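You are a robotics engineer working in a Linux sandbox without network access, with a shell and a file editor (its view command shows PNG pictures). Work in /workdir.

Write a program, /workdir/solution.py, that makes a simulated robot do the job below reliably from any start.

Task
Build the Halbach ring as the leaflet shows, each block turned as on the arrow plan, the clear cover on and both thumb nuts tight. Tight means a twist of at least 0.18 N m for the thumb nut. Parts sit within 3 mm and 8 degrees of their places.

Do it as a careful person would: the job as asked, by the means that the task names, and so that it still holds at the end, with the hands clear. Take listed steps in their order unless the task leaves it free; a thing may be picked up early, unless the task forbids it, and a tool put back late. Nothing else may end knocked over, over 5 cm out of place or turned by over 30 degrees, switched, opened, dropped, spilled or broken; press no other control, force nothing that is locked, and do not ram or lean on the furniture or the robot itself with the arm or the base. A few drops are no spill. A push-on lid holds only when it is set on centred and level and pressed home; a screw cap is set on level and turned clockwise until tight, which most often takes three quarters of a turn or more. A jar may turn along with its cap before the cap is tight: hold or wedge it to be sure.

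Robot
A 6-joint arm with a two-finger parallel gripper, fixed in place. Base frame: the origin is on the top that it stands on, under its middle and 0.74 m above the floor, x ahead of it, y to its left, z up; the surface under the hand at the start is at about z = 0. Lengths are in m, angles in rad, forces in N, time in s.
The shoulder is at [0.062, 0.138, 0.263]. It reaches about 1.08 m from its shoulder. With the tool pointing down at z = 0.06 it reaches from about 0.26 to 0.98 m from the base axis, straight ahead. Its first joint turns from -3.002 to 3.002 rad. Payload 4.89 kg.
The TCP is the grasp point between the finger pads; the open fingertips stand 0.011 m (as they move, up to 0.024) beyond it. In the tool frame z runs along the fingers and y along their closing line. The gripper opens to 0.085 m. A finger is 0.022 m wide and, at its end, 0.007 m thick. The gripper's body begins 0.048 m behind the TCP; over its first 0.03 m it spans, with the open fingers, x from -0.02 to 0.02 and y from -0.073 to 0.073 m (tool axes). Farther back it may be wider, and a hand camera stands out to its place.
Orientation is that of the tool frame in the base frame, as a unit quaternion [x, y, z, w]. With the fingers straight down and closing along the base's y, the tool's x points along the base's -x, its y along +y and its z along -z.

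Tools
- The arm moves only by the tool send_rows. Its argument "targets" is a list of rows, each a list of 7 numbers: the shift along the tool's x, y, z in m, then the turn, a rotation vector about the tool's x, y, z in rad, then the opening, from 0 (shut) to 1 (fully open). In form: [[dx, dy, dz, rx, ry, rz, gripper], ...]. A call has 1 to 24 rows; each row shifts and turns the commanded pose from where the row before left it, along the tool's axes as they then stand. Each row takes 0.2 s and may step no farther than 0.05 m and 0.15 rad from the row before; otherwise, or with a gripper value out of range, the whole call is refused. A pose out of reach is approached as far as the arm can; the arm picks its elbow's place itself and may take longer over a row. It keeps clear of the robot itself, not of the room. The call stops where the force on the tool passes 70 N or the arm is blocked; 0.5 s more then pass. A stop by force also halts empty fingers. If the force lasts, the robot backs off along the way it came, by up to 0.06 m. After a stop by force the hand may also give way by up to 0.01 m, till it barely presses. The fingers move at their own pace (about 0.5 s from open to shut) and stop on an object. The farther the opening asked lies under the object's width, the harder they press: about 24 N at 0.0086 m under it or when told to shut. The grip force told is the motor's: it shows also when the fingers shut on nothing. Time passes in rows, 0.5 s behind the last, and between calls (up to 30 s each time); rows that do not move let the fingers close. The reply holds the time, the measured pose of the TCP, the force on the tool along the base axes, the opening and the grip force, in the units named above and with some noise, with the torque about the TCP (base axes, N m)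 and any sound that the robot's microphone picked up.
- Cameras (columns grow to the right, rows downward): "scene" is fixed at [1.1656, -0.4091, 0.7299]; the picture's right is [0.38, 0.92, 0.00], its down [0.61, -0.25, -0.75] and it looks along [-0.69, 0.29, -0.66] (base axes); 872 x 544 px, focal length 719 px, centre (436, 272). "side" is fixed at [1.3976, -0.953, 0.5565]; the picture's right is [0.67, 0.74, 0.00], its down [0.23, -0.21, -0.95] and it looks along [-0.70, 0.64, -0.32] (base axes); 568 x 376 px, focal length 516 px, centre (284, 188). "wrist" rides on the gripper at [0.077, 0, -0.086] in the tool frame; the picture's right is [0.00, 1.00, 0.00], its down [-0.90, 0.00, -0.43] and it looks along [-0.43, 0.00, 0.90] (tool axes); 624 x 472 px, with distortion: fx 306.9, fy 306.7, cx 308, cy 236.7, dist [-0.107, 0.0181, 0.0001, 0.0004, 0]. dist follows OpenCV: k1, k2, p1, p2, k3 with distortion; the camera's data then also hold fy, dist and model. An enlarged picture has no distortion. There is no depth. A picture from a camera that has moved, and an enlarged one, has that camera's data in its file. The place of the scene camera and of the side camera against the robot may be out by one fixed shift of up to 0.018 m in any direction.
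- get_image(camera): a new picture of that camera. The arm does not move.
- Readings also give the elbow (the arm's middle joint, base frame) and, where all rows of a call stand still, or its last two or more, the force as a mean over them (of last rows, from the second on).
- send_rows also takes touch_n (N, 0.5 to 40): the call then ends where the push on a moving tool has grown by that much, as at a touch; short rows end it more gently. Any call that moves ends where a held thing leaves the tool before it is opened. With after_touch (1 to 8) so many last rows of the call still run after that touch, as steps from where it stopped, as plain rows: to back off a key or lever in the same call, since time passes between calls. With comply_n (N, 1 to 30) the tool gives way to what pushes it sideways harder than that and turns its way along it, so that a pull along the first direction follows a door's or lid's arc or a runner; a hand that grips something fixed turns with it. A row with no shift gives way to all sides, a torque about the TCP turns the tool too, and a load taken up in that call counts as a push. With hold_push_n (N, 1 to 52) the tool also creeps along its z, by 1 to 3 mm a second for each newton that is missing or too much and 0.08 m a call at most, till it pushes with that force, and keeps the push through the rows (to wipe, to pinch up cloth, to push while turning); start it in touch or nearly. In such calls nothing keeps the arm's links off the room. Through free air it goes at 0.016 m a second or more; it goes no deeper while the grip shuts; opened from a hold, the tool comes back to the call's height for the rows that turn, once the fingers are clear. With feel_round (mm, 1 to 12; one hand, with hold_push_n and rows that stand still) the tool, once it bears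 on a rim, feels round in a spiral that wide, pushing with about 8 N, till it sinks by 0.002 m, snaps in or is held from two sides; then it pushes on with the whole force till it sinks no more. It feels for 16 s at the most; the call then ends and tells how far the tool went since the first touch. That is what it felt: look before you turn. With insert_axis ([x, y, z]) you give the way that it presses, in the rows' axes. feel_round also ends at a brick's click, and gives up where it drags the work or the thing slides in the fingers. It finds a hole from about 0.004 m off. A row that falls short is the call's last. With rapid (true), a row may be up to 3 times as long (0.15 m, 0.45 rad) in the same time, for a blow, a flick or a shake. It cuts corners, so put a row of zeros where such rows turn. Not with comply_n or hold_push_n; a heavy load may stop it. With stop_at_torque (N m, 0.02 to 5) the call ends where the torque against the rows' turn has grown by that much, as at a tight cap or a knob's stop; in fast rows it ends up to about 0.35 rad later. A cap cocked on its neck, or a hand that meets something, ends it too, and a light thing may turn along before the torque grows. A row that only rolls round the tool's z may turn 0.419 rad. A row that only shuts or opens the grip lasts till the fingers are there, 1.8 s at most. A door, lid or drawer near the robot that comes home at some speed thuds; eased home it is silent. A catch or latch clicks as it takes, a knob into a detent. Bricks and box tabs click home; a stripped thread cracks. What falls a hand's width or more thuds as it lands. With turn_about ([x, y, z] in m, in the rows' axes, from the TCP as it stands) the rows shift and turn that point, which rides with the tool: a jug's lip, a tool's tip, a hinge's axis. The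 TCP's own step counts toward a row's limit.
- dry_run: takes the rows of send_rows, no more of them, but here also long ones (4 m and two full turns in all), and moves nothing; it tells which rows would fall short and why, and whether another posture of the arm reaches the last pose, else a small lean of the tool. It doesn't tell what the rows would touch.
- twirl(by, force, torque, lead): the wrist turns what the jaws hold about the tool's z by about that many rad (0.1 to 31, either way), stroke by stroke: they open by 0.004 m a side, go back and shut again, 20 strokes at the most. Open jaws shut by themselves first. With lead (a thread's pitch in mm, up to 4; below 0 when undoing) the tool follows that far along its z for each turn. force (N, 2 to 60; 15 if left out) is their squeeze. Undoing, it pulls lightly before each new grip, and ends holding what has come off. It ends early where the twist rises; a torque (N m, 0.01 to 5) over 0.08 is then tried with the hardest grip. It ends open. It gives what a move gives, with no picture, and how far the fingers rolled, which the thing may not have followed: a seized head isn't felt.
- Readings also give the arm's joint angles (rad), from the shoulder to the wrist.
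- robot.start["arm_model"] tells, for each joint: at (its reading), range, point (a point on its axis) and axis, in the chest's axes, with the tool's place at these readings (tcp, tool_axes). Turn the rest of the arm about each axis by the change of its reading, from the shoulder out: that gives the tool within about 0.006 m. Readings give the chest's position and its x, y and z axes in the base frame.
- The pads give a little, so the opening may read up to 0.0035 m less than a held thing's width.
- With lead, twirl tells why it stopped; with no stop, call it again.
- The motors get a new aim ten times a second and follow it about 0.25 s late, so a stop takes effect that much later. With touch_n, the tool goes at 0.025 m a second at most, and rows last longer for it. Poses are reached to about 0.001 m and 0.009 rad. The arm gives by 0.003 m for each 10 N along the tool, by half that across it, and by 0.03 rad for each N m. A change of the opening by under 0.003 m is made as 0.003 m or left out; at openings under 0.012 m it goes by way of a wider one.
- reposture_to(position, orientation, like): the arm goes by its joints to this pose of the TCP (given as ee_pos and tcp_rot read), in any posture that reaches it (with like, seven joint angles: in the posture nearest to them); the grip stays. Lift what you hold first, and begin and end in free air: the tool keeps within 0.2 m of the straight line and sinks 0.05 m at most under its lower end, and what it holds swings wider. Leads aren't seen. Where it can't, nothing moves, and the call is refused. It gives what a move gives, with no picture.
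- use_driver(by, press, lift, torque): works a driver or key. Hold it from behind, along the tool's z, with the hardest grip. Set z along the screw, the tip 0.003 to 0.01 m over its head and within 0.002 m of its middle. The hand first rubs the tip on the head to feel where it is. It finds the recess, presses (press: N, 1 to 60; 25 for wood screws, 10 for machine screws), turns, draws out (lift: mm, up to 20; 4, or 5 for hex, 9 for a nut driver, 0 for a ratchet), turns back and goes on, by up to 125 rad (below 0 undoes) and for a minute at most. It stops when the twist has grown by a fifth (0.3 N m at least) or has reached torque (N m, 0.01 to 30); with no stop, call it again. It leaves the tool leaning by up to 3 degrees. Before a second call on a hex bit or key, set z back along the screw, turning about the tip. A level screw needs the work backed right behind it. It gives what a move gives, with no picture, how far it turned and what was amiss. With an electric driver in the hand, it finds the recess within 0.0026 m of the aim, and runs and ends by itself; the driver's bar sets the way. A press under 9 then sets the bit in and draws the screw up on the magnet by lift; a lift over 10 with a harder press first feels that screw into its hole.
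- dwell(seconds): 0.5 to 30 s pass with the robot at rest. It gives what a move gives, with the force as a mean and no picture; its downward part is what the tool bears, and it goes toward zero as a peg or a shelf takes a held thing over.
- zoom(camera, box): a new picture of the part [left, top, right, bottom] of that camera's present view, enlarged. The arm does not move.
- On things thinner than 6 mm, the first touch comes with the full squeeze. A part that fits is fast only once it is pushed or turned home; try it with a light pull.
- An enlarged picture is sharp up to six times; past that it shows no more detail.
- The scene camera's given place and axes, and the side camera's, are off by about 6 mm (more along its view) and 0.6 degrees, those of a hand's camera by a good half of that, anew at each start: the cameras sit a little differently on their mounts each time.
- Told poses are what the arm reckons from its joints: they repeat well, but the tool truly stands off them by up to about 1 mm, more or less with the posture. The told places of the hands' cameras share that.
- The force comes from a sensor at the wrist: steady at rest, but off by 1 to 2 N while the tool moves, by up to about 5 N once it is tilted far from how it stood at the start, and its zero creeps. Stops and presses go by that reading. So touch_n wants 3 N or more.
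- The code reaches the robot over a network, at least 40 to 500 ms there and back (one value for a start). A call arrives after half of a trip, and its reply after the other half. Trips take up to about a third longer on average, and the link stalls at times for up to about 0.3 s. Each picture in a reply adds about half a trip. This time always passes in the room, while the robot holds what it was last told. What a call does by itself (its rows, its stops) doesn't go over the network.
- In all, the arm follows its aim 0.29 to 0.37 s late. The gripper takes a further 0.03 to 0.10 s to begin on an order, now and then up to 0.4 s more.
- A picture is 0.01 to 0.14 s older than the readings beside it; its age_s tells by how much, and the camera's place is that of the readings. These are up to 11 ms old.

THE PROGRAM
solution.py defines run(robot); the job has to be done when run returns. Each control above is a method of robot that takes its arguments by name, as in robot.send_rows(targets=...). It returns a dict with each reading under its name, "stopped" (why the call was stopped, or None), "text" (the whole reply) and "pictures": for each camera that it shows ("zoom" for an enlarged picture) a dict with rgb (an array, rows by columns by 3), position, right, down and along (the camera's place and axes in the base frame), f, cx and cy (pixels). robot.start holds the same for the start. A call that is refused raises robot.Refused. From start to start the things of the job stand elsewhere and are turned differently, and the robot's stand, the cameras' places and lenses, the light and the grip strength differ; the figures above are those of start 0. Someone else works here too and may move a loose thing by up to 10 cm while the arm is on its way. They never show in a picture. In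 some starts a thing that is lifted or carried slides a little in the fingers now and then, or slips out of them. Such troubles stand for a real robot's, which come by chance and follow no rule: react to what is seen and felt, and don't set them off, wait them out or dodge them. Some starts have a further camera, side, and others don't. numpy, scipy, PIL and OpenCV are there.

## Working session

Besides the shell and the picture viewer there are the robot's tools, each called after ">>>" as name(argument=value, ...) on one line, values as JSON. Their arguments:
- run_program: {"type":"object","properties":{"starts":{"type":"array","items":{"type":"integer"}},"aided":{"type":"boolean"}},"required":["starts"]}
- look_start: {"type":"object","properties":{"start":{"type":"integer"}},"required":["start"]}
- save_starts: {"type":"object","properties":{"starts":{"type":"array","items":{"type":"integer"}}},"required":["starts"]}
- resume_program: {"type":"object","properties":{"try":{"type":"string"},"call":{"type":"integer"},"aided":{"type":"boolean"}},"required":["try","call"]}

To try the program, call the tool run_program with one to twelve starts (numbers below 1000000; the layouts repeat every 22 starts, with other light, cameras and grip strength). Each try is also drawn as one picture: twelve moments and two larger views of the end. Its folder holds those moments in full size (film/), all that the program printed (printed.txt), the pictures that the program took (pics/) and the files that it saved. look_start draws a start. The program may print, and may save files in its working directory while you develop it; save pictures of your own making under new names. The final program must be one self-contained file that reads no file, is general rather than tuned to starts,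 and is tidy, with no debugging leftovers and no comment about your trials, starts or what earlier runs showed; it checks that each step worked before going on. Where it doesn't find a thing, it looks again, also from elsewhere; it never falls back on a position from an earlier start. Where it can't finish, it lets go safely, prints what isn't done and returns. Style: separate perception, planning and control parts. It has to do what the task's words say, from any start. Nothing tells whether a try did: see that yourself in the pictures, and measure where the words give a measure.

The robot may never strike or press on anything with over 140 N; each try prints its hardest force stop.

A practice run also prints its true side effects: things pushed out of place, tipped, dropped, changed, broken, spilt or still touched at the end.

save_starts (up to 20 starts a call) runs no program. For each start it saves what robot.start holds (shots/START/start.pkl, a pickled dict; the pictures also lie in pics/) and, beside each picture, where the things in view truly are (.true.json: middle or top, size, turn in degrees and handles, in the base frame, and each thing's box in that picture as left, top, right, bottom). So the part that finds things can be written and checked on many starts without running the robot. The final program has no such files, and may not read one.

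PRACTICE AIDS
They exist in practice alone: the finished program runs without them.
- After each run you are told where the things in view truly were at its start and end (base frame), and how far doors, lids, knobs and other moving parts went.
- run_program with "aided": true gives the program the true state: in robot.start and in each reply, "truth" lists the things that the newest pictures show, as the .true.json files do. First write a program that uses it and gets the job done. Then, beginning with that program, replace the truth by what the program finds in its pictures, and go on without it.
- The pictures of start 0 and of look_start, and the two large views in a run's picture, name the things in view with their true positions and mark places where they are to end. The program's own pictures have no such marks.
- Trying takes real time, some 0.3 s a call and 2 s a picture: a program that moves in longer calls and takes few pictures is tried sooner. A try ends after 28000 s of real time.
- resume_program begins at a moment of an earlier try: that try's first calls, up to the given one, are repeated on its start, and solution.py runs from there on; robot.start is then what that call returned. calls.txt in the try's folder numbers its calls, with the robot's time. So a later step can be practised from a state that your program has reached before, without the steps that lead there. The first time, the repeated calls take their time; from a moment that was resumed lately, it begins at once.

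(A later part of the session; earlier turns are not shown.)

>>> run_program(starts=[44,45,46,47,48,49,50,51,52,53,54,55], aided=true)

```text
start 44: the program ran to its end; ended at 592 s after 483 calls; force stops 0; side effects: none; picture: runs/027_start44/film.png
truly, at the start (base frame, m): ring base middle [0.508, -0.068, 0.029], turned -2.0 degrees; arrow block middle [0.268, -0.042, 0.016], turned 6.0 degrees; arrow block middle [0.343, -0.048, 0.016], turned 134.0 degrees; arrow block middle [0.587, -0.218, 0.016], turned 119.0 degrees; arrow block middle [0.153, -0.291, 0.016], turned 95.0 degrees; arrow block middle [0.208, -0.176, 0.016], turned -148.0 degrees; arrow block middle [0.357, -0.246, 0.016], turned 81.0 degrees; arrow block middle [0.334, 0.022, 0.016], turned -94.0 degrees; arrow block middle [0.359, -0.127, 0.016], turned 66.0 degrees; clear cover middle [0.73, -0.045, 0.014], turned 90.0 degrees; thumb nut middle [0.844, -0.018, 0.008], turned 150.0 degrees; thumb nut middle [0.595, -0.277, 0.008], turned -162.0 degrees; arrow plan middle [0.277, 0.2, 0.133], turned 0.0 degrees; leaflet middle [0.684, 0.199, 0.133], turned -5.0 degrees
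truly, at the end (base frame, m): ring base middle [0.507, -0.067, 0.029], turned -2.0 degrees; arrow block middle [0.51, -0.001, 0.03], turned -2.0 degrees; arrow block middle [0.451, -0.055, 0.03], turned 178.0 degrees; arrow block middle [0.546, -0.099, 0.03], turned 88.0 degrees; arrow block middle [0.549, -0.02, 0.03], turned -92.0 degrees; arrow block middle [0.563, -0.06, 0.03], turned 177.0 degrees; arrow block middle [0.47, -0.016, 0.03], turned 87.0 degrees; arrow block middle [0.466, -0.096, 0.03], turned -92.0 degrees; arrow block middle [0.505, -0.113, 0.03], turned -2.0 degrees; clear cover middle [0.508, -0.058, 0.06], turned -3.0 degrees; thumb nut middle [0.602, -0.061, 0.059], turned 121.0 degrees; thumb nut middle [0.414, -0.054, 0.059], turned 6.0 degrees; leaflet middle [0.684, 0.199, 0.133], turned -5.0 degrees; arrow plan middle [0.277, 0.2, 0.133], turned 0.0 degrees
1x the fingers closed to 0.010 m, which is not the block's width. | 1x the nut slipped out of the fingers. | 1x The ring is built and both nuts are tight.
JUDGE blocks ok 8/8 worst [1.4 1. ] cover [1.2] nuts [(1.0, 0.059), (0.7, 0.059)]

start 45: the program ran to its end; ended at 517 s after 379 calls; force stops 0; side effects: none; picture: runs/027_start45/film.png
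truly, at the start (base frame, m): ring base middle [0.202, 0.403, 0.029], turned 77.0 degrees; arrow block middle [0.345, 0.641, 0.016], turned 85.0 degrees; arrow block middle [0.252, 0.719, 0.016], turned 19.0 degrees; arrow block middle [0.201, 0.605, 0.016], turned -77.0 degrees; arrow block middle [0.367, 0.346, 0.016], turned 108.0 degrees; arrow block middle [0.316, 0.563, 0.016], turned -174.0 degrees; arrow block middle [0.272, 0.617, 0.016], turned -9.0 degrees; arrow block middle [-0.008, 0.527, 0.016], turned 101.0 degrees; arrow block middle [0.429, 0.36, 0.016], turned 6.0 degrees; clear cover middle [0.343, 0.094, 0.014], turned 81.0 degrees; thumb nut middle [0.223, 0.131, 0.008], turned -171.0 degrees; thumb nut middle [0.209, -0.109, 0.008], turned 143.0 degrees
truly, at the end (base frame, m): ring base middle [0.202, 0.403, 0.029], turned 77.0 degrees; arrow block middle [0.247, 0.393, 0.03], turned 77.0 degrees; arrow block middle [0.18, 0.351, 0.03], turned -103.0 degrees; arrow block middle [0.205, 0.46, 0.03], turned -104.0 degrees; arrow block middle [0.24, 0.434, 0.03], turned 167.0 degrees; arrow block middle [0.144, 0.376, 0.03], turned 166.0 degrees; arrow block middle [0.138, 0.418, 0.03], turned 77.0 degrees; arrow block middle [0.163, 0.453, 0.03], turned -13.0 degrees; arrow block middle [0.222, 0.358, 0.03], turned -14.0 degrees; clear cover middle [0.193, 0.406, 0.06], turned 77.0 degrees; thumb nut middle [0.17, 0.314, 0.059], turned 156.0 degrees; thumb nut middle [0.214, 0.497, 0.059], turned -87.0 degrees; arrow plan middle [0.535, 0.587, 0.133], turned -80.0 degrees
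1x The ring is built and both nuts are tight.
JUDGE blocks ok 8/8 worst [1. 1.] cover [1.1] nuts [(1.2, 0.059), (0.6, 0.059)]

start 46: the program ran to its end; ended at 665 s after 515 calls; force stops 0; side effects: none; picture: runs/027_start46/film.png
truly, at the start (base frame, m): ring base middle [0.27, -0.504, 0.029], turned -90.0 degrees; arrow block middle [-0.001, -0.368, 0.016], turned -85.0 degrees; arrow block middle [0.18, -0.126, 0.016], turned 51.0 degrees; arrow block middle [0.232, -0.263, 0.016], turned 136.0 degrees; arrow block middle [0.346, -0.311, 0.016], turned -17.0 degrees; arrow block middle [0.076, -0.468, 0.016], turned 164.0 degrees; arrow block middle [0.366, -0.246, 0.016], turned 61.0 degrees; arrow block middle [0.081, -0.29, 0.016], turned 76.0 degrees; arrow block middle [0.233, -0.191, 0.016], turned 170.0 degrees; clear cover middle [0.209, -0.779, 0.014], turned 3.0 degrees; thumb nut middle [0.115, -0.658, 0.008], turned 124.0 degrees; thumb nut middle [0.085, -0.516, 0.008], turned -86.0 degrees
truly, at the end (base frame, m): ring base middle [0.27, -0.504, 0.029], turned -90.0 degrees; arrow block middle [0.224, -0.505, 0.03], turned -90.0 degrees; arrow block middle [0.24, -0.544, 0.03], turned 0.0 degrees; arrow block middle [0.336, -0.504, 0.03], turned -90.0 degrees; arrow block middle [0.24, -0.465, 0.03], turned -179.0 degrees; arrow block middle [0.32, -0.544, 0.03], turned -180.0 degrees; arrow block middle [0.319, -0.464, 0.03], turned 0.0 degrees; arrow block middle [0.28, -0.449, 0.03], turned 90.0 degrees; arrow block middle [0.28, -0.56, 0.03], turned 91.0 degrees; clear cover middle [0.28, -0.505, 0.06], turned 90.0 degrees; thumb nut middle [0.28, -0.598, 0.059], turned 127.0 degrees; thumb nut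 middle [0.28, -0.41, 0.059], turned -59.0 degrees; leaflet middle [0.503, -0.69, 0.133], turned -92.0 degrees
1x the block slipped out of the fingers. | 1x the block has slid too far in the fingers. | 1x The ring is built and both nuts are tight.
JUDGE blocks ok 8/8 worst [1. 1.] cover [1.0] nuts [(0.0, 0.059), (0.0, 0.059)]

start 47: the program ran to its end; ended at 516 s after 407 calls; force stops 0; side effects: none; picture: runs/027_start47/film.png
truly, at the start (base frame, m): ring base middle [0.436, 0.228, 0.029], turned 117.0 degrees; arrow block middle [0.707, 0.205, 0.016], turned -26.0 degrees; arrow block middle [0.581, 0.319, 0.016], turned -23.0 degrees; arrow block middle [0.672, 0.282, 0.016], turned -15.0 degrees; arrow block middle [0.537, 0.539, 0.016], turned -97.0 degrees; arrow block middle [0.71, 0.348, 0.016], turned 119.0 degrees; arrow block middle [0.613, 0.054, 0.016], turned 99.0 degrees; arrow block middle [0.758, 0.188, 0.016], turned 95.0 degrees; arrow block middle [0.789, 0.42, 0.016], turned -124.0 degrees; clear cover middle [0.337, -0.078, 0.014], turned -45.0 degrees; thumb nut middle [0.29, -0.212, 0.008], turned 109.0 degrees; thumb nut middle [0.237, 0.086, 0.008], turned 89.0 degrees
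truly, at the end (base frame, m): ring base middle [0.435, 0.228, 0.029], turned 117.0 degrees; arrow block middle [0.451, 0.174, 0.03], turned -63.0 degrees; arrow block middle [0.373, 0.241, 0.03], turned 26.0 degrees; arrow block middle [0.48, 0.206, 0.03], turned 27.0 degrees; arrow block middle [0.409, 0.17, 0.03], turned -153.0 degrees; arrow block middle [0.377, 0.198, 0.03], turned 117.0 degrees; arrow block middle [0.444, 0.276, 0.03], turned -153.0 degrees; arrow block middle [0.476, 0.249, 0.03], turned 117.0 degrees; arrow block middle [0.401, 0.273, 0.03], turned -62.0 degrees; clear cover middle [0.426, 0.224, 0.06], turned -64.0 degrees; thumb nut middle [0.384, 0.307, 0.059], turned -138.0 degrees; thumb nut middle [0.469, 0.139, 0.059], turned -170.0 degrees; arrow plan middle [0.831, 0.068, 0.133], turned -139.0 degrees; leaflet middle [0.55, -0.244, 0.133], turned -133.0 degrees
2x the block has slid too far in the fingers. | 1x The ring is built and both nuts are tight.
JUDGE blocks ok 8/8 worst [0.9 1. ] cover [0.5] nuts [(0.6, 0.059), (0.7, 0.059)]

start 48: the program ran to its end; ended at 540 s after 380 calls; force stops 0; side effects: none; picture: runs/027_start48/film.png
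truly, at the start (base frame, m): ring base middle [0.511, 0.13, 0.029], turned -141.0 degrees; arrow block middle [0.692, 0.32, 0.016], turned -151.0 degrees; arrow block middle [0.628, 0.336, 0.016], turned 166.0 degrees; arrow block middle [0.459, 0.316, 0.016], turned 93.0 degrees; arrow block middle [0.679, 0.26, 0.016], turned -171.0 degrees; arrow block middle [0.473, 0.395, 0.016], turned -127.0 degrees; arrow block middle [0.758, 0.368, 0.016], turned 163.0 degrees; arrow block middle [0.403, 0.013, 0.016], turned -177.0 degrees; arrow block middle [0.718, 0.409, 0.016], turned 103.0 degrees; clear cover middle [0.349, -0.093, 0.014], turned -43.0 degrees; thumb nut middle [0.211, -0.135, 0.008], turned -92.0 degrees; thumb nut middle [0.337, 0.187, 0.008], turned 31.0 degrees
truly, at the end (base frame, m): ring base middle [0.511, 0.13, 0.029], turned -141.0 degrees; arrow block middle [0.523, 0.178, 0.03], turned 129.0 degrees; arrow block middle [0.511, 0.067, 0.03], turned 129.0 degrees; arrow block middle [0.561, 0.157, 0.03], turned 39.0 degrees; arrow block middle [0.482, 0.166, 0.03], turned -141.0 degrees; arrow block middle [0.461, 0.128, 0.03], turned -51.0 degrees; arrow block middle [0.573, 0.116, 0.03], turned -51.0 degrees; arrow block middle [0.552, 0.079, 0.03], turned -141.0 degrees; arrow block middle [0.473, 0.088, 0.03], turned 39.0 degrees; clear cover middle [0.518, 0.123, 0.06], turned 39.0 degrees; thumb nut middle [0.59, 0.182, 0.059], turned 19.0 degrees; thumb nut middle [0.444, 0.064, 0.059], turned -7.0 degrees; arrow plan middle [0.872, 0.119, 0.133], turned -155.0 degrees
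1x the block has slid too far in the fingers. | 1x The ring is built and both nuts are tight.
JUDGE blocks ok 8/8 worst [1.3 0. ] cover [1.0] nuts [(0.7, 0.059), (1.0, 0.059)]

start 49: the program ran to its end; ended at 566 s after 406 calls; force stops 0; side effects: none; picture: runs/027_start49/film.png
truly, at the start (base frame, m): ring base middle [0.477, -0.149, 0.029], turned 15.0 degrees; arrow block middle [0.671, -0.292, 0.016], turned -180.0 degrees; arrow block middle [0.741, -0.142, 0.016], turned -108.0 degrees; arrow block middle [0.68, -0.159, 0.016], turned 39.0 degrees; arrow block middle [0.431, -0.382, 0.016], turned -58.0 degrees; arrow block middle [0.64, -0.36, 0.016], turned 133.0 degrees; arrow block middle [0.482, -0.308, 0.016], turned -37.0 degrees; arrow block middle [0.693, -0.217, 0.016], turned -1.0 degrees; arrow block middle [0.848, -0.375, 0.016], turned -94.0 degrees; clear cover middle [0.183, -0.299, 0.014], turned -86.0 degrees; thumb nut middle [0.264, -0.115, 0.008], turned 145.0 degrees; thumb nut middle [0.331, -0.332, 0.008], turned 27.0 degrees; arrow plan middle [0.658, -0.535, 0.133], turned -179.0 degrees
truly, at the end (base frame, m): ring base middle [0.476, -0.149, 0.029], turned 15.0 degrees; arrow block middle [0.527, -0.124, 0.03], turned -164.0 degrees; arrow block middle [0.501, -0.09, 0.03], turned -74.0 degrees; arrow block middle [0.522, -0.166, 0.03], turned 106.0 degrees; arrow block middle [0.446, -0.188, 0.03], turned -74.0 degrees; arrow block middle [0.425, -0.112, 0.03], turned 105.0 degrees; arrow block middle [0.488, -0.193, 0.03], turned 15.0 degrees; arrow block middle [0.458, -0.085, 0.03], turned 15.0 degrees; arrow block middle [0.42, -0.154, 0.03], turned -164.0 degrees; clear cover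 middle [0.473, -0.139, 0.06], turned 16.0 degrees; thumb nut middle [0.564, -0.114, 0.059], turned -143.0 degrees; thumb nut middle [0.383, -0.164, 0.059], turned 27.0 degrees
1x the block slipped out of the fingers. | 1x The ring is built and both nuts are tight.
JUDGE blocks ok 8/8 worst [1.3 1. ] cover [0.5] nuts [(1.0, 0.059), (0.5, 0.059)]

start 50: the program ran to its end; ended at 593 s after 361 calls; force stops 0; side effects: none; picture: runs/027_start50/film.png
truly, at the start (base frame, m): ring base middle [0.457, -0.291, 0.029], turned 82.0 degrees; arrow block middle [0.615, -0.315, 0.016], turned -96.0 degrees; arrow block middle [0.681, -0.191, 0.016], turned -78.0 degrees; arrow block middle [0.751, -0.222, 0.016], turned 156.0 degrees; arrow block middle [0.82, -0.382, 0.016], turned -96.0 degrees; arrow block middle [0.448, -0.105, 0.016], turned -171.0 degrees; arrow block middle [0.661, -0.357, 0.016], turned -71.0 degrees; arrow block middle [0.607, -0.15, 0.016], turned -77.0 degrees; arrow block middle [0.625, -0.071, 0.016], turned -53.0 degrees; clear cover middle [0.217, -0.256, 0.014], turned -92.0 degrees; thumb nut middle [0.394, -0.076, 0.008], turned -161.0 degrees; thumb nut middle [0.08, -0.398, 0.008], turned 128.0 degrees; leaflet middle [0.244, -0.547, 0.133], turned 179.0 degrees
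truly, at the end (base frame, m): ring base middle [0.457, -0.29, 0.029], turned 82.0 degrees; arrow block middle [0.454, -0.234, 0.03], turned -98.0 degrees; arrow block middle [0.481, -0.334, 0.03], turned -8.0 degrees; arrow block middle [0.491, -0.255, 0.03], turned 172.0 degrees; arrow block middle [0.503, -0.297, 0.03], turned 82.0 degrees; arrow block middle [0.392, -0.281, 0.03], turned 82.0 degrees; arrow block middle [0.439, -0.345, 0.03], turned -98.0 degrees; arrow block middle [0.403, -0.323, 0.03], turned 172.0 degrees; arrow block middle [0.413, -0.245, 0.03], turned -7.0 degrees; clear cover middle [0.448, -0.29, 0.06], turned -98.0 degrees; thumb nut middle [0.46, -0.196, 0.059], turned 36.0 degrees; thumb nut middle [0.435, -0.382, 0.059], turned -133.0 degrees; leaflet middle [0.244, -0.547, 0.133], turned 179.0 degrees; arrow plan middle [0.736, -0.539, 0.133], turned -177.0 degrees
1x the fingers closed to 0.009 m, which is not the block's width. | 1x The ring is built and both nuts are tight.
JUDGE blocks ok 8/8 worst [1.2 1. ] cover [1.7] nuts [(0.5, 0.059), (1.0, 0.059)]

start 51: the program ran to its end; ended at 564 s after 404 calls; force stops 0; side effects: none; picture: runs/027_start51/film.png
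truly, at the start (base frame, m): ring base middle [0.488, -0.204, 0.029], turned -174.0 degrees; arrow block middle [0.751, -0.162, 0.016], turned -25.0 degrees; arrow block middle [0.899, -0.068, 0.016], turned -20.0 degrees; arrow block middle [0.734, -0.241, 0.016], turned 132.0 degrees; arrow block middle [0.732, -0.011, 0.016], turned 117.0 degrees; arrow block middle [0.665, -0.33, 0.016], turned 82.0 degrees; arrow block middle [0.69, -0.282, 0.016], turned -53.0 degrees; arrow block middle [0.803, -0.087, 0.016], turned -166.0 degrees; arrow block middle [0.644, -0.22, 0.016], turned 102.0 degrees; clear cover middle [0.27, -0.255, 0.014], turned -90.0 degrees; thumb nut middle [0.134, -0.231, 0.008], turned 25.0 degrees; thumb nut middle [0.103, -0.302, 0.008], turned 172.0 degrees
truly, at the end (base frame, m): ring base middle [0.488, -0.203, 0.029], turned -174.0 degrees; arrow block middle [0.445, -0.178, 0.03], turned -84.0 degrees; arrow block middle [0.544, -0.208, 0.03], turned 6.0 degrees; arrow block middle [0.433, -0.219, 0.03], turned 6.0 degrees; arrow block middle [0.484, -0.158, 0.03], turned -174.0 degrees; arrow block middle [0.524, -0.17, 0.03], turned 95.0 degrees; arrow block middle [0.532, -0.249, 0.03], turned -84.0 degrees; arrow block middle [0.494, -0.269, 0.03], turned -174.0 degrees; arrow block middle [0.454, -0.256, 0.03], turned 96.0 degrees; clear cover middle [0.489, -0.213, 0.06], turned 6.0 degrees; thumb nut middle [0.582, -0.204, 0.059], turned 135.0 degrees; thumb nut middle [0.395, -0.223, 0.059], turned -67.0 degrees; leaflet middle [0.301, -0.504, 0.133], turned 177.0 degrees
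1x the fingers closed to 0.015 m, which is not the nut's width. | 1x The ring is built and both nuts are tight.
JUDGE blocks ok 8/8 worst [1.2 1. ] cover [0.1] nuts [(1.0, 0.059), (0.6, 0.059)]

start 52: the program ran to its end; ended at 505 s after 397 calls; force stops 0; side effects: none; picture: runs/027_start52/film.png
truly, at the start (base frame, m): ring base middle [0.538, -0.163, 0.029], turned 172.0 degrees; arrow block middle [0.78, 0.048, 0.016], turned -100.0 degrees; arrow block middle [0.527, 0.025, 0.016], turned -70.0 degrees; arrow block middle [0.652, 0.091, 0.016], turned 62.0 degrees; arrow block middle [0.394, -0.312, 0.016], turned -131.0 degrees; arrow block middle [0.541, -0.323, 0.016], turned -68.0 degrees; arrow block middle [0.861, -0.11, 0.016], turned 81.0 degrees; arrow block middle [0.699, -0.164, 0.016], turned 69.0 degrees; arrow block middle [0.754, -0.122, 0.016], turned 56.0 degrees; clear cover middle [0.288, -0.152, 0.014], turned -69.0 degrees; thumb nut middle [0.145, -0.23, 0.008], turned -143.0 degrees; thumb nut middle [0.078, -0.283, 0.008], turned 134.0 degrees
truly, at the end (base frame, m): ring base middle [0.538, -0.163, 0.029], turned 172.0 degrees; arrow block middle [0.482, -0.165, 0.03], turned -8.0 degrees; arrow block middle [0.529, -0.229, 0.03], turned 172.0 degrees; arrow block middle [0.592, -0.181, 0.03], turned -8.0 degrees; arrow block middle [0.57, -0.218, 0.03], turned -98.0 degrees; arrow block middle [0.503, -0.128, 0.03], turned -98.0 degrees; arrow block middle [0.545, -0.118, 0.03], turned 172.0 degrees; arrow block middle [0.581, -0.14, 0.03], turned 82.0 degrees; arrow block middle [0.492, -0.206, 0.03], turned 82.0 degrees; clear cover middle [0.537, -0.173, 0.06], turned -8.0 degrees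; thumb nut middle [0.444, -0.159, 0.059], turned 4.0 degrees; thumb nut middle [0.63, -0.187, 0.059], turned -167.0 degrees; arrow plan middle [0.811, -0.44, 0.133], turned -177.0 degrees; leaflet middle [0.321, -0.471, 0.133], turned -179.0 degrees
1x The ring is built and both nuts are tight.
JUDGE blocks ok 8/8 worst [0.9 0. ] cover [0.4] nuts [(0.9, 0.059), (1.1, 0.059)]

start 53: the program ran to its end; ended at 539 s after 389 calls; force stops 0; side effects: none; picture: runs/027_start53/film.png
truly, at the start (base frame, m): ring base middle [0.488, 0.092, 0.029], turned -136.0 degrees; arrow block middle [0.671, 0.144, 0.016], turned -86.0 degrees; arrow block middle [0.632, 0.255, 0.016], turned 104.0 degrees; arrow block middle [0.673, 0.291, 0.016], turned 102.0 degrees; arrow block middle [0.714, 0.268, 0.016], turned -70.0 degrees; arrow block middle [0.466, 0.282, 0.016], turned 86.0 degrees; arrow block middle [0.537, 0.254, 0.016], turned -19.0 degrees; arrow block middle [0.416, 0.229, 0.016], turned 106.0 degrees; arrow block middle [0.578, 0.399, 0.016], turned -124.0 degrees; clear cover middle [0.344, -0.086, 0.014], turned -44.0 degrees; thumb nut middle [0.174, -0.139, 0.008], turned 176.0 degrees; thumb nut middle [0.253, -0.163, 0.008], turned 129.0 degrees; leaflet middle [0.506, -0.268, 0.133], turned -135.0 degrees
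truly, at the end (base frame, m): ring base middle [0.487, 0.092, 0.029], turned -136.0 degrees; arrow block middle [0.55, 0.084, 0.03], turned -46.0 degrees; arrow block middle [0.534, 0.123, 0.03], turned 44.0 degrees; arrow block middle [0.454, 0.045, 0.03], turned 44.0 degrees; arrow block middle [0.533, 0.045, 0.03], turned -137.0 degrees; arrow block middle [0.493, 0.029, 0.03], turned 134.0 degrees; arrow block middle [0.439, 0.086, 0.03], turned -47.0 degrees; arrow block middle [0.496, 0.141, 0.03], turned 134.0 degrees; arrow block middle [0.456, 0.125, 0.03], turned -136.0 degrees; clear cover middle [0.495, 0.085, 0.06], turned 43.0 degrees; thumb nut middle [0.426, 0.02, 0.059], turned -54.0 degrees; thumb nut middle [0.562, 0.15, 0.059], turned -156.0 degrees; leaflet middle [0.506, -0.268, 0.133], turned -135.0 degrees
1x the fingers closed to 0.009 m, which is not the block's width. | 1x The ring is built and both nuts are tight.
JUDGE blocks ok 8/8 worst [1.1 1. ] cover [1.1] nuts [(0.6, 0.059), (0.4, 0.059)]

start 54: the program ran to its end; ended at 488 s after 365 calls; force stops 0; side effects: none; picture: runs/027_start54/film.png
truly, at the start (base frame, m): ring base middle [0.473, -0.248, 0.029], turned -180.0 degrees; arrow block middle [0.486, -0.029, 0.016], turned -145.0 degrees; arrow block middle [0.868, -0.313, 0.016], turned -47.0 degrees; arrow block middle [0.706, -0.048, 0.016], turned 8.0 degrees; arrow block middle [0.642, -0.099, 0.016], turned 158.0 degrees; arrow block middle [0.82, -0.1, 0.016], turned -7.0 degrees; arrow block middle [0.641, -0.301, 0.016], turned 154.0 degrees; arrow block middle [0.702, -0.378, 0.016], turned -129.0 degrees; arrow block middle [0.861, -0.174, 0.016], turned -19.0 degrees;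 clear cover middle [0.242, -0.212, 0.014], turned -93.0 degrees; thumb nut middle [0.365, -0.045, 0.008], turned 136.0 degrees; thumb nut middle [0.11, -0.332, 0.008], turned 97.0 degrees
truly, at the end (base frame, m): ring base middle [0.473, -0.248, 0.029], turned -180.0 degrees; arrow block middle [0.473, -0.314, 0.03], turned -180.0 degrees; arrow block middle [0.512, -0.219, 0.03], turned 90.0 degrees; arrow block middle [0.433, -0.219, 0.03], turned -90.0 degrees; arrow block middle [0.434, -0.298, 0.03], turned 90.0 degrees; arrow block middle [0.53, -0.258, 0.03], turned 0.0 degrees; arrow block middle [0.473, -0.203, 0.03], turned -180.0 degrees; arrow block middle [0.513, -0.298, 0.03], turned -90.0 degrees; arrow block middle [0.418, -0.259, 0.03], turned 0.0 degrees; clear cover middle [0.474, -0.258, 0.06], turned 0.0 degrees; thumb nut middle [0.379, -0.258, 0.059], turned 97.0 degrees; thumb nut middle [0.567, -0.258, 0.059], turned 146.0 degrees; arrow plan middle [0.688, -0.51, 0.133], turned -179.0 degrees; leaflet middle [0.279, -0.514, 0.133], turned 179.0 degrees
1x the fingers closed to 0.008 m, which is not the block's width. | 1x The ring is built and both nuts are tight.
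JUDGE blocks ok 8/8 worst [1.4 0. ] cover [1.0] nuts [(0.0, 0.059), (0.0, 0.059)]

start 55: the program ran to its end; ended at 627 s after 413 calls; force stops 0; side effects: none; picture: runs/027_start55/film.png
truly, at the start (base frame, m): ring base middle [0.524, 0.135, 0.029], turned -133.0 degrees; arrow block middle [0.695, 0.24, 0.016], turned -55.0 degrees; arrow block middle [0.497, 0.48, 0.016], turned -101.0 degrees; arrow block middle [0.586, 0.371, 0.016], turned -114.0 degrees; arrow block middle [0.578, 0.303, 0.016], turned 121.0 degrees; arrow block middle [0.722, 0.289, 0.016], turned -17.0 degrees; arrow block middle [0.657, 0.364, 0.016], turned 128.0 degrees; arrow block middle [0.687, 0.451, 0.016], turned -19.0 degrees; arrow block middle [0.49, 0.332, 0.016], turned -1.0 degrees; clear cover middle [0.331, -0.033, 0.014], turned -29.0 degrees; thumb nut middle [0.342, 0.198, 0.008], turned -5.0 degrees; thumb nut middle [0.21, -0.148, 0.008], turned 127.0 degrees; leaflet middle [0.574, -0.224, 0.133], turned -138.0 degrees
truly, at the end (base frame, m): ring base middle [0.522, 0.136, 0.029], turned -133.0 degrees; arrow block middle [0.586, 0.131, 0.03], turned -43.0 degrees; arrow block middle [0.492, 0.088, 0.03], turned 47.0 degrees; arrow block middle [0.489, 0.168, 0.03], turned -133.0 degrees; arrow block middle [0.528, 0.185, 0.03], turned 137.0 degrees; arrow block middle [0.571, 0.09, 0.03], turned -133.0 degrees; arrow block middle [0.531, 0.074, 0.03], turned 136.0 degrees; arrow block middle [0.568, 0.17, 0.03], turned 47.0 degrees; arrow block middle [0.474, 0.128, 0.03], turned -43.0 degrees; clear cover middle [0.529, 0.129, 0.06], turned 47.0 degrees; thumb nut middle [0.465, 0.061, 0.059], turned -13.0 degrees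; thumb nut middle [0.594, 0.197, 0.059], turned -118.0 degrees; arrow plan middle [0.903, 0.095, 0.133], turned -137.0 degrees; leaflet middle [0.574, -0.224, 0.133], turned -138.0 degrees
1x the fingers closed to 0.010 m, which is not the block's width. | 1x the block slipped out of the fingers. | 1x the nut slipped out of the fingers. | 1x The ring is built and both nuts are tight.
JUDGE blocks ok 8/8 worst [1.2 1. ] cover [0.4] nuts [(0.6, 0.059), (1.1, 0.059)]
```

```bash
cd /workdir; for s in 44 45 46 47 48 49 50 51; do echo $s; grep -B4 -A2 "stop_at_torque': 0.195" runs/027_start$s/log.txt | grep send_rows | sed 's/; the commanded.*//; s/  */ /g; s/\[ *[-0-9.]* *[-0-9.]* *\([-0-9.]*\) *\] q7/z\1 q7/; s/F \[.*\] Tz/Tz/' | cut -c1-150 | head -7; done
```

```text
44
406 468 43 send_rows 1 z78.7 q7 1.52 Tz 0.02 gap 0.0356 0.0 
407 470 43 send_rows 11 z78.4 q7 -2.82 Tz 0.01 gap 0.0356 0.1 
408 471 43 send_rows 1 z78.4 q7 -2.82 Tz 0.01 gap 0.0356 0.0 
409 472 43 send_rows 1 z78.5 q7 -2.82 Tz -0.02 gap 0.0255 38.2 
410 474 43 send_rows 24 {'stop_at_torque': 0.195} z78.5 q7 -2.68 Tz -0.1 gap 0.0255 39.2 stopped in row 4: the torque grew by the amount asked
411 478 43 send_rows 17 z78.3 q7 -0.70 Tz 0.41 gap 0.026 38.4 
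412 479 43 send_rows 1 z78.2 q7 -0.68 Tz 0.02 gap 0.0348 0.1 
45
283 366 24 send_rows 1 z78.4 q7 1.39 Tz -0.01 gap 0.0345 0.1 
284 369 24 send_rows 11 z78.2 q7 -2.82 Tz -0.01 gap 0.0348 0.0 
285 370 24 send_rows 1 z78.3 q7 -2.82 Tz -0.01 gap 0.0348 0.1 
286 371 24 send_rows 1 z78.3 q7 -2.82 Tz 0.0 gap 0.0255 30.7 
287 374 24 send_rows 24 {'stop_at_torque': 0.195} z78.3 q7 -2.57 Tz -0.19 gap 0.0255 30.8 stopped in row 5: the torque grew by the amount asked
288 378 24 send_rows 17 z78. q7 -0.58 Tz 0.16 gap 0.0255 30.7 
289 379 24 send_rows 1 z78. q7 -0.58 Tz -0.02 gap 0.0345 0.1 
46
439 530 46 send_rows 1 z78.6 q7 1.63 Tz 0.01 gap 0.0348 0.0 
440 533 47 send_rows 11 z78.4 q7 -2.84 Tz -0.01 gap 0.0348 0.0 
441 534 47 send_rows 1 z78.4 q7 -2.83 Tz -0.01 gap 0.0348 0.0 
442 535 47 send_rows 1 z78.5 q7 -2.83 Tz -0.02 gap 0.026 26.6 
443 537 47 send_rows 24 {'stop_at_torque': 0.195} z78.4 q7 -2.59 Tz -0.18 gap 0.0256 26.6 stopped in row 6: the torque grew by the amount asked
444 541 47 send_rows 17 z78.4 q7 -0.60 Tz 0.13 gap 0.0256 26.6 
445 542 47 send_rows 1 z78.4 q7 -0.59 Tz -0.01 gap 0.0348 0.1 
47
315 369 24 send_rows 1 z78.7 q7 1.79 Tz -0.01 gap 0.0348 0.0 
316 372 24 send_rows 12 z78.4 q7 -2.82 Tz 0.0 gap 0.0348 0.0 
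317 373 24 send_rows 1 z78.4 q7 -2.82 Tz 0.0 gap 0.0348 0.0 
318 374 24 send_rows 1 z78.5 q7 -2.82 Tz -0.04 gap 0.0255 40.7 
319 376 24 send_rows 24 {'stop_at_torque': 0.195} z78.5 q7 -2.59 Tz -0.22 gap 0.0255 40.3 stopped in row 5: the torque grew by the amount asked
320 380 24 send_rows 17 z78.2 q7 -0.61 Tz 0.22 gap 0.026 40.4 
321 381 24 send_rows 1 z78.3 q7 -0.60 Tz 0.01 gap 0.0356 0.0 
48
284 381 22 send_rows 1 z78.8 q7 1.60 Tz 0.02 gap 0.0357 0.0 
285 384 22 send_rows 11 z78.4 q7 -2.87 Tz 0.01 gap 0.0357 0.0 
286 385 22 send_rows 1 z78.2 q7 -2.85 Tz 0.01 gap 0.0357 0.3 
287 386 22 send_rows 1 z78.1 q7 -2.85 Tz 0.01 gap 0.0258 32.1 
288 389 22 send_rows 24 {'stop_at_torque': 0.195} z78.1 q7 -2.57 Tz -0.18 gap 0.0258 33.0 stopped in row 6: the torque grew by the amount asked
289 393 22 send_rows 17 z77.6 q7 -0.57 Tz 0.21 gap 0.0255 33.0 
290 395 22 send_rows 1 z77.6 q7 -0.57 Tz 0.01 gap 0.0357 0.0 
49
310 403 29 send_rows 1 z78.5 q7 1.60 Tz -0.01 gap 0.0349 0.1 
311 406 29 send_rows 11 z78.2 q7 -2.83 Tz -0.01 gap 0.0349 0.1 
312 407 29 send_rows 1 z78.2 q7 -2.83 Tz -0.01 gap 0.0349 0.0 
313 408 29 send_rows 1 z78.4 q7 -2.83 Tz 0.01 gap 0.0259 22.0 
314 411 29 send_rows 24 {'stop_at_torque': 0.195} z78.4 q7 -2.63 Tz -0.09 gap 0.0256 21.4 stopped in row 5: the torque grew by the amount asked
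315 415 29 send_rows 17 z78.4 q7 -0.64 Tz 0.19 gap 0.0256 21.6 
316 416 29 send_rows 1 z78.3 q7 -0.63 Tz 0.0 gap 0.0353 0.1 
50
274 424 23 send_rows 1 z78.3 q7 1.63 Tz 0.0 gap 0.0357 0.0 
275 427 23 send_rows 11 z78. q7 -2.83 Tz -0.01 gap 0.0357 0.0 
276 428 23 send_rows 1 z78. q7 -2.83 Tz 0.0 gap 0.0357 0.0 
277 430 23 send_rows 1 z78. q7 -2.83 Tz -0.03 gap 0.0255 32.3 
278 433 23 send_rows 24 {'stop_at_torque': 0.195} z77.9 q7 -2.56 Tz -0.17 gap 0.0255 32.6 stopped in row 6: the torque grew by the amount asked
279 437 23 send_rows 17 z77.6 q7 -0.57 Tz 0.16 gap 0.0258 32.4 
280 439 23 send_rows 1 z77.4 q7 -0.56 Tz 0.01 gap 0.0347 0.1 
51
296 392 39 send_rows 1 z78.4 q7 -2.47 Tz 0.0 gap 0.0348 0.0 
297 394 39 send_rows 1 z78.4 q7 -2.83 Tz -0.01 gap 0.0348 0.1 
298 394 39 send_rows 1 z78.5 q7 -2.83 Tz -0.01 gap 0.0348 0.1 
299 396 39 send_rows 1 z78.5 q7 -2.83 Tz 0.03 gap 0.0256 34.4 
300 398 39 send_rows 24 {'stop_at_torque': 0.195} z78.5 q7 -2.61 Tz -0.2 gap 0.0256 34.7 stopped in row 5: the torque grew by the amount asked
301 402 39 send_rows 17 z78.3 q7 -0.62 Tz 0.27 gap 0.026 35.9 
302 403 39 send_rows 1 z78.3 q7 -0.62 Tz 0.01 gap 0.0348 0.1 
```

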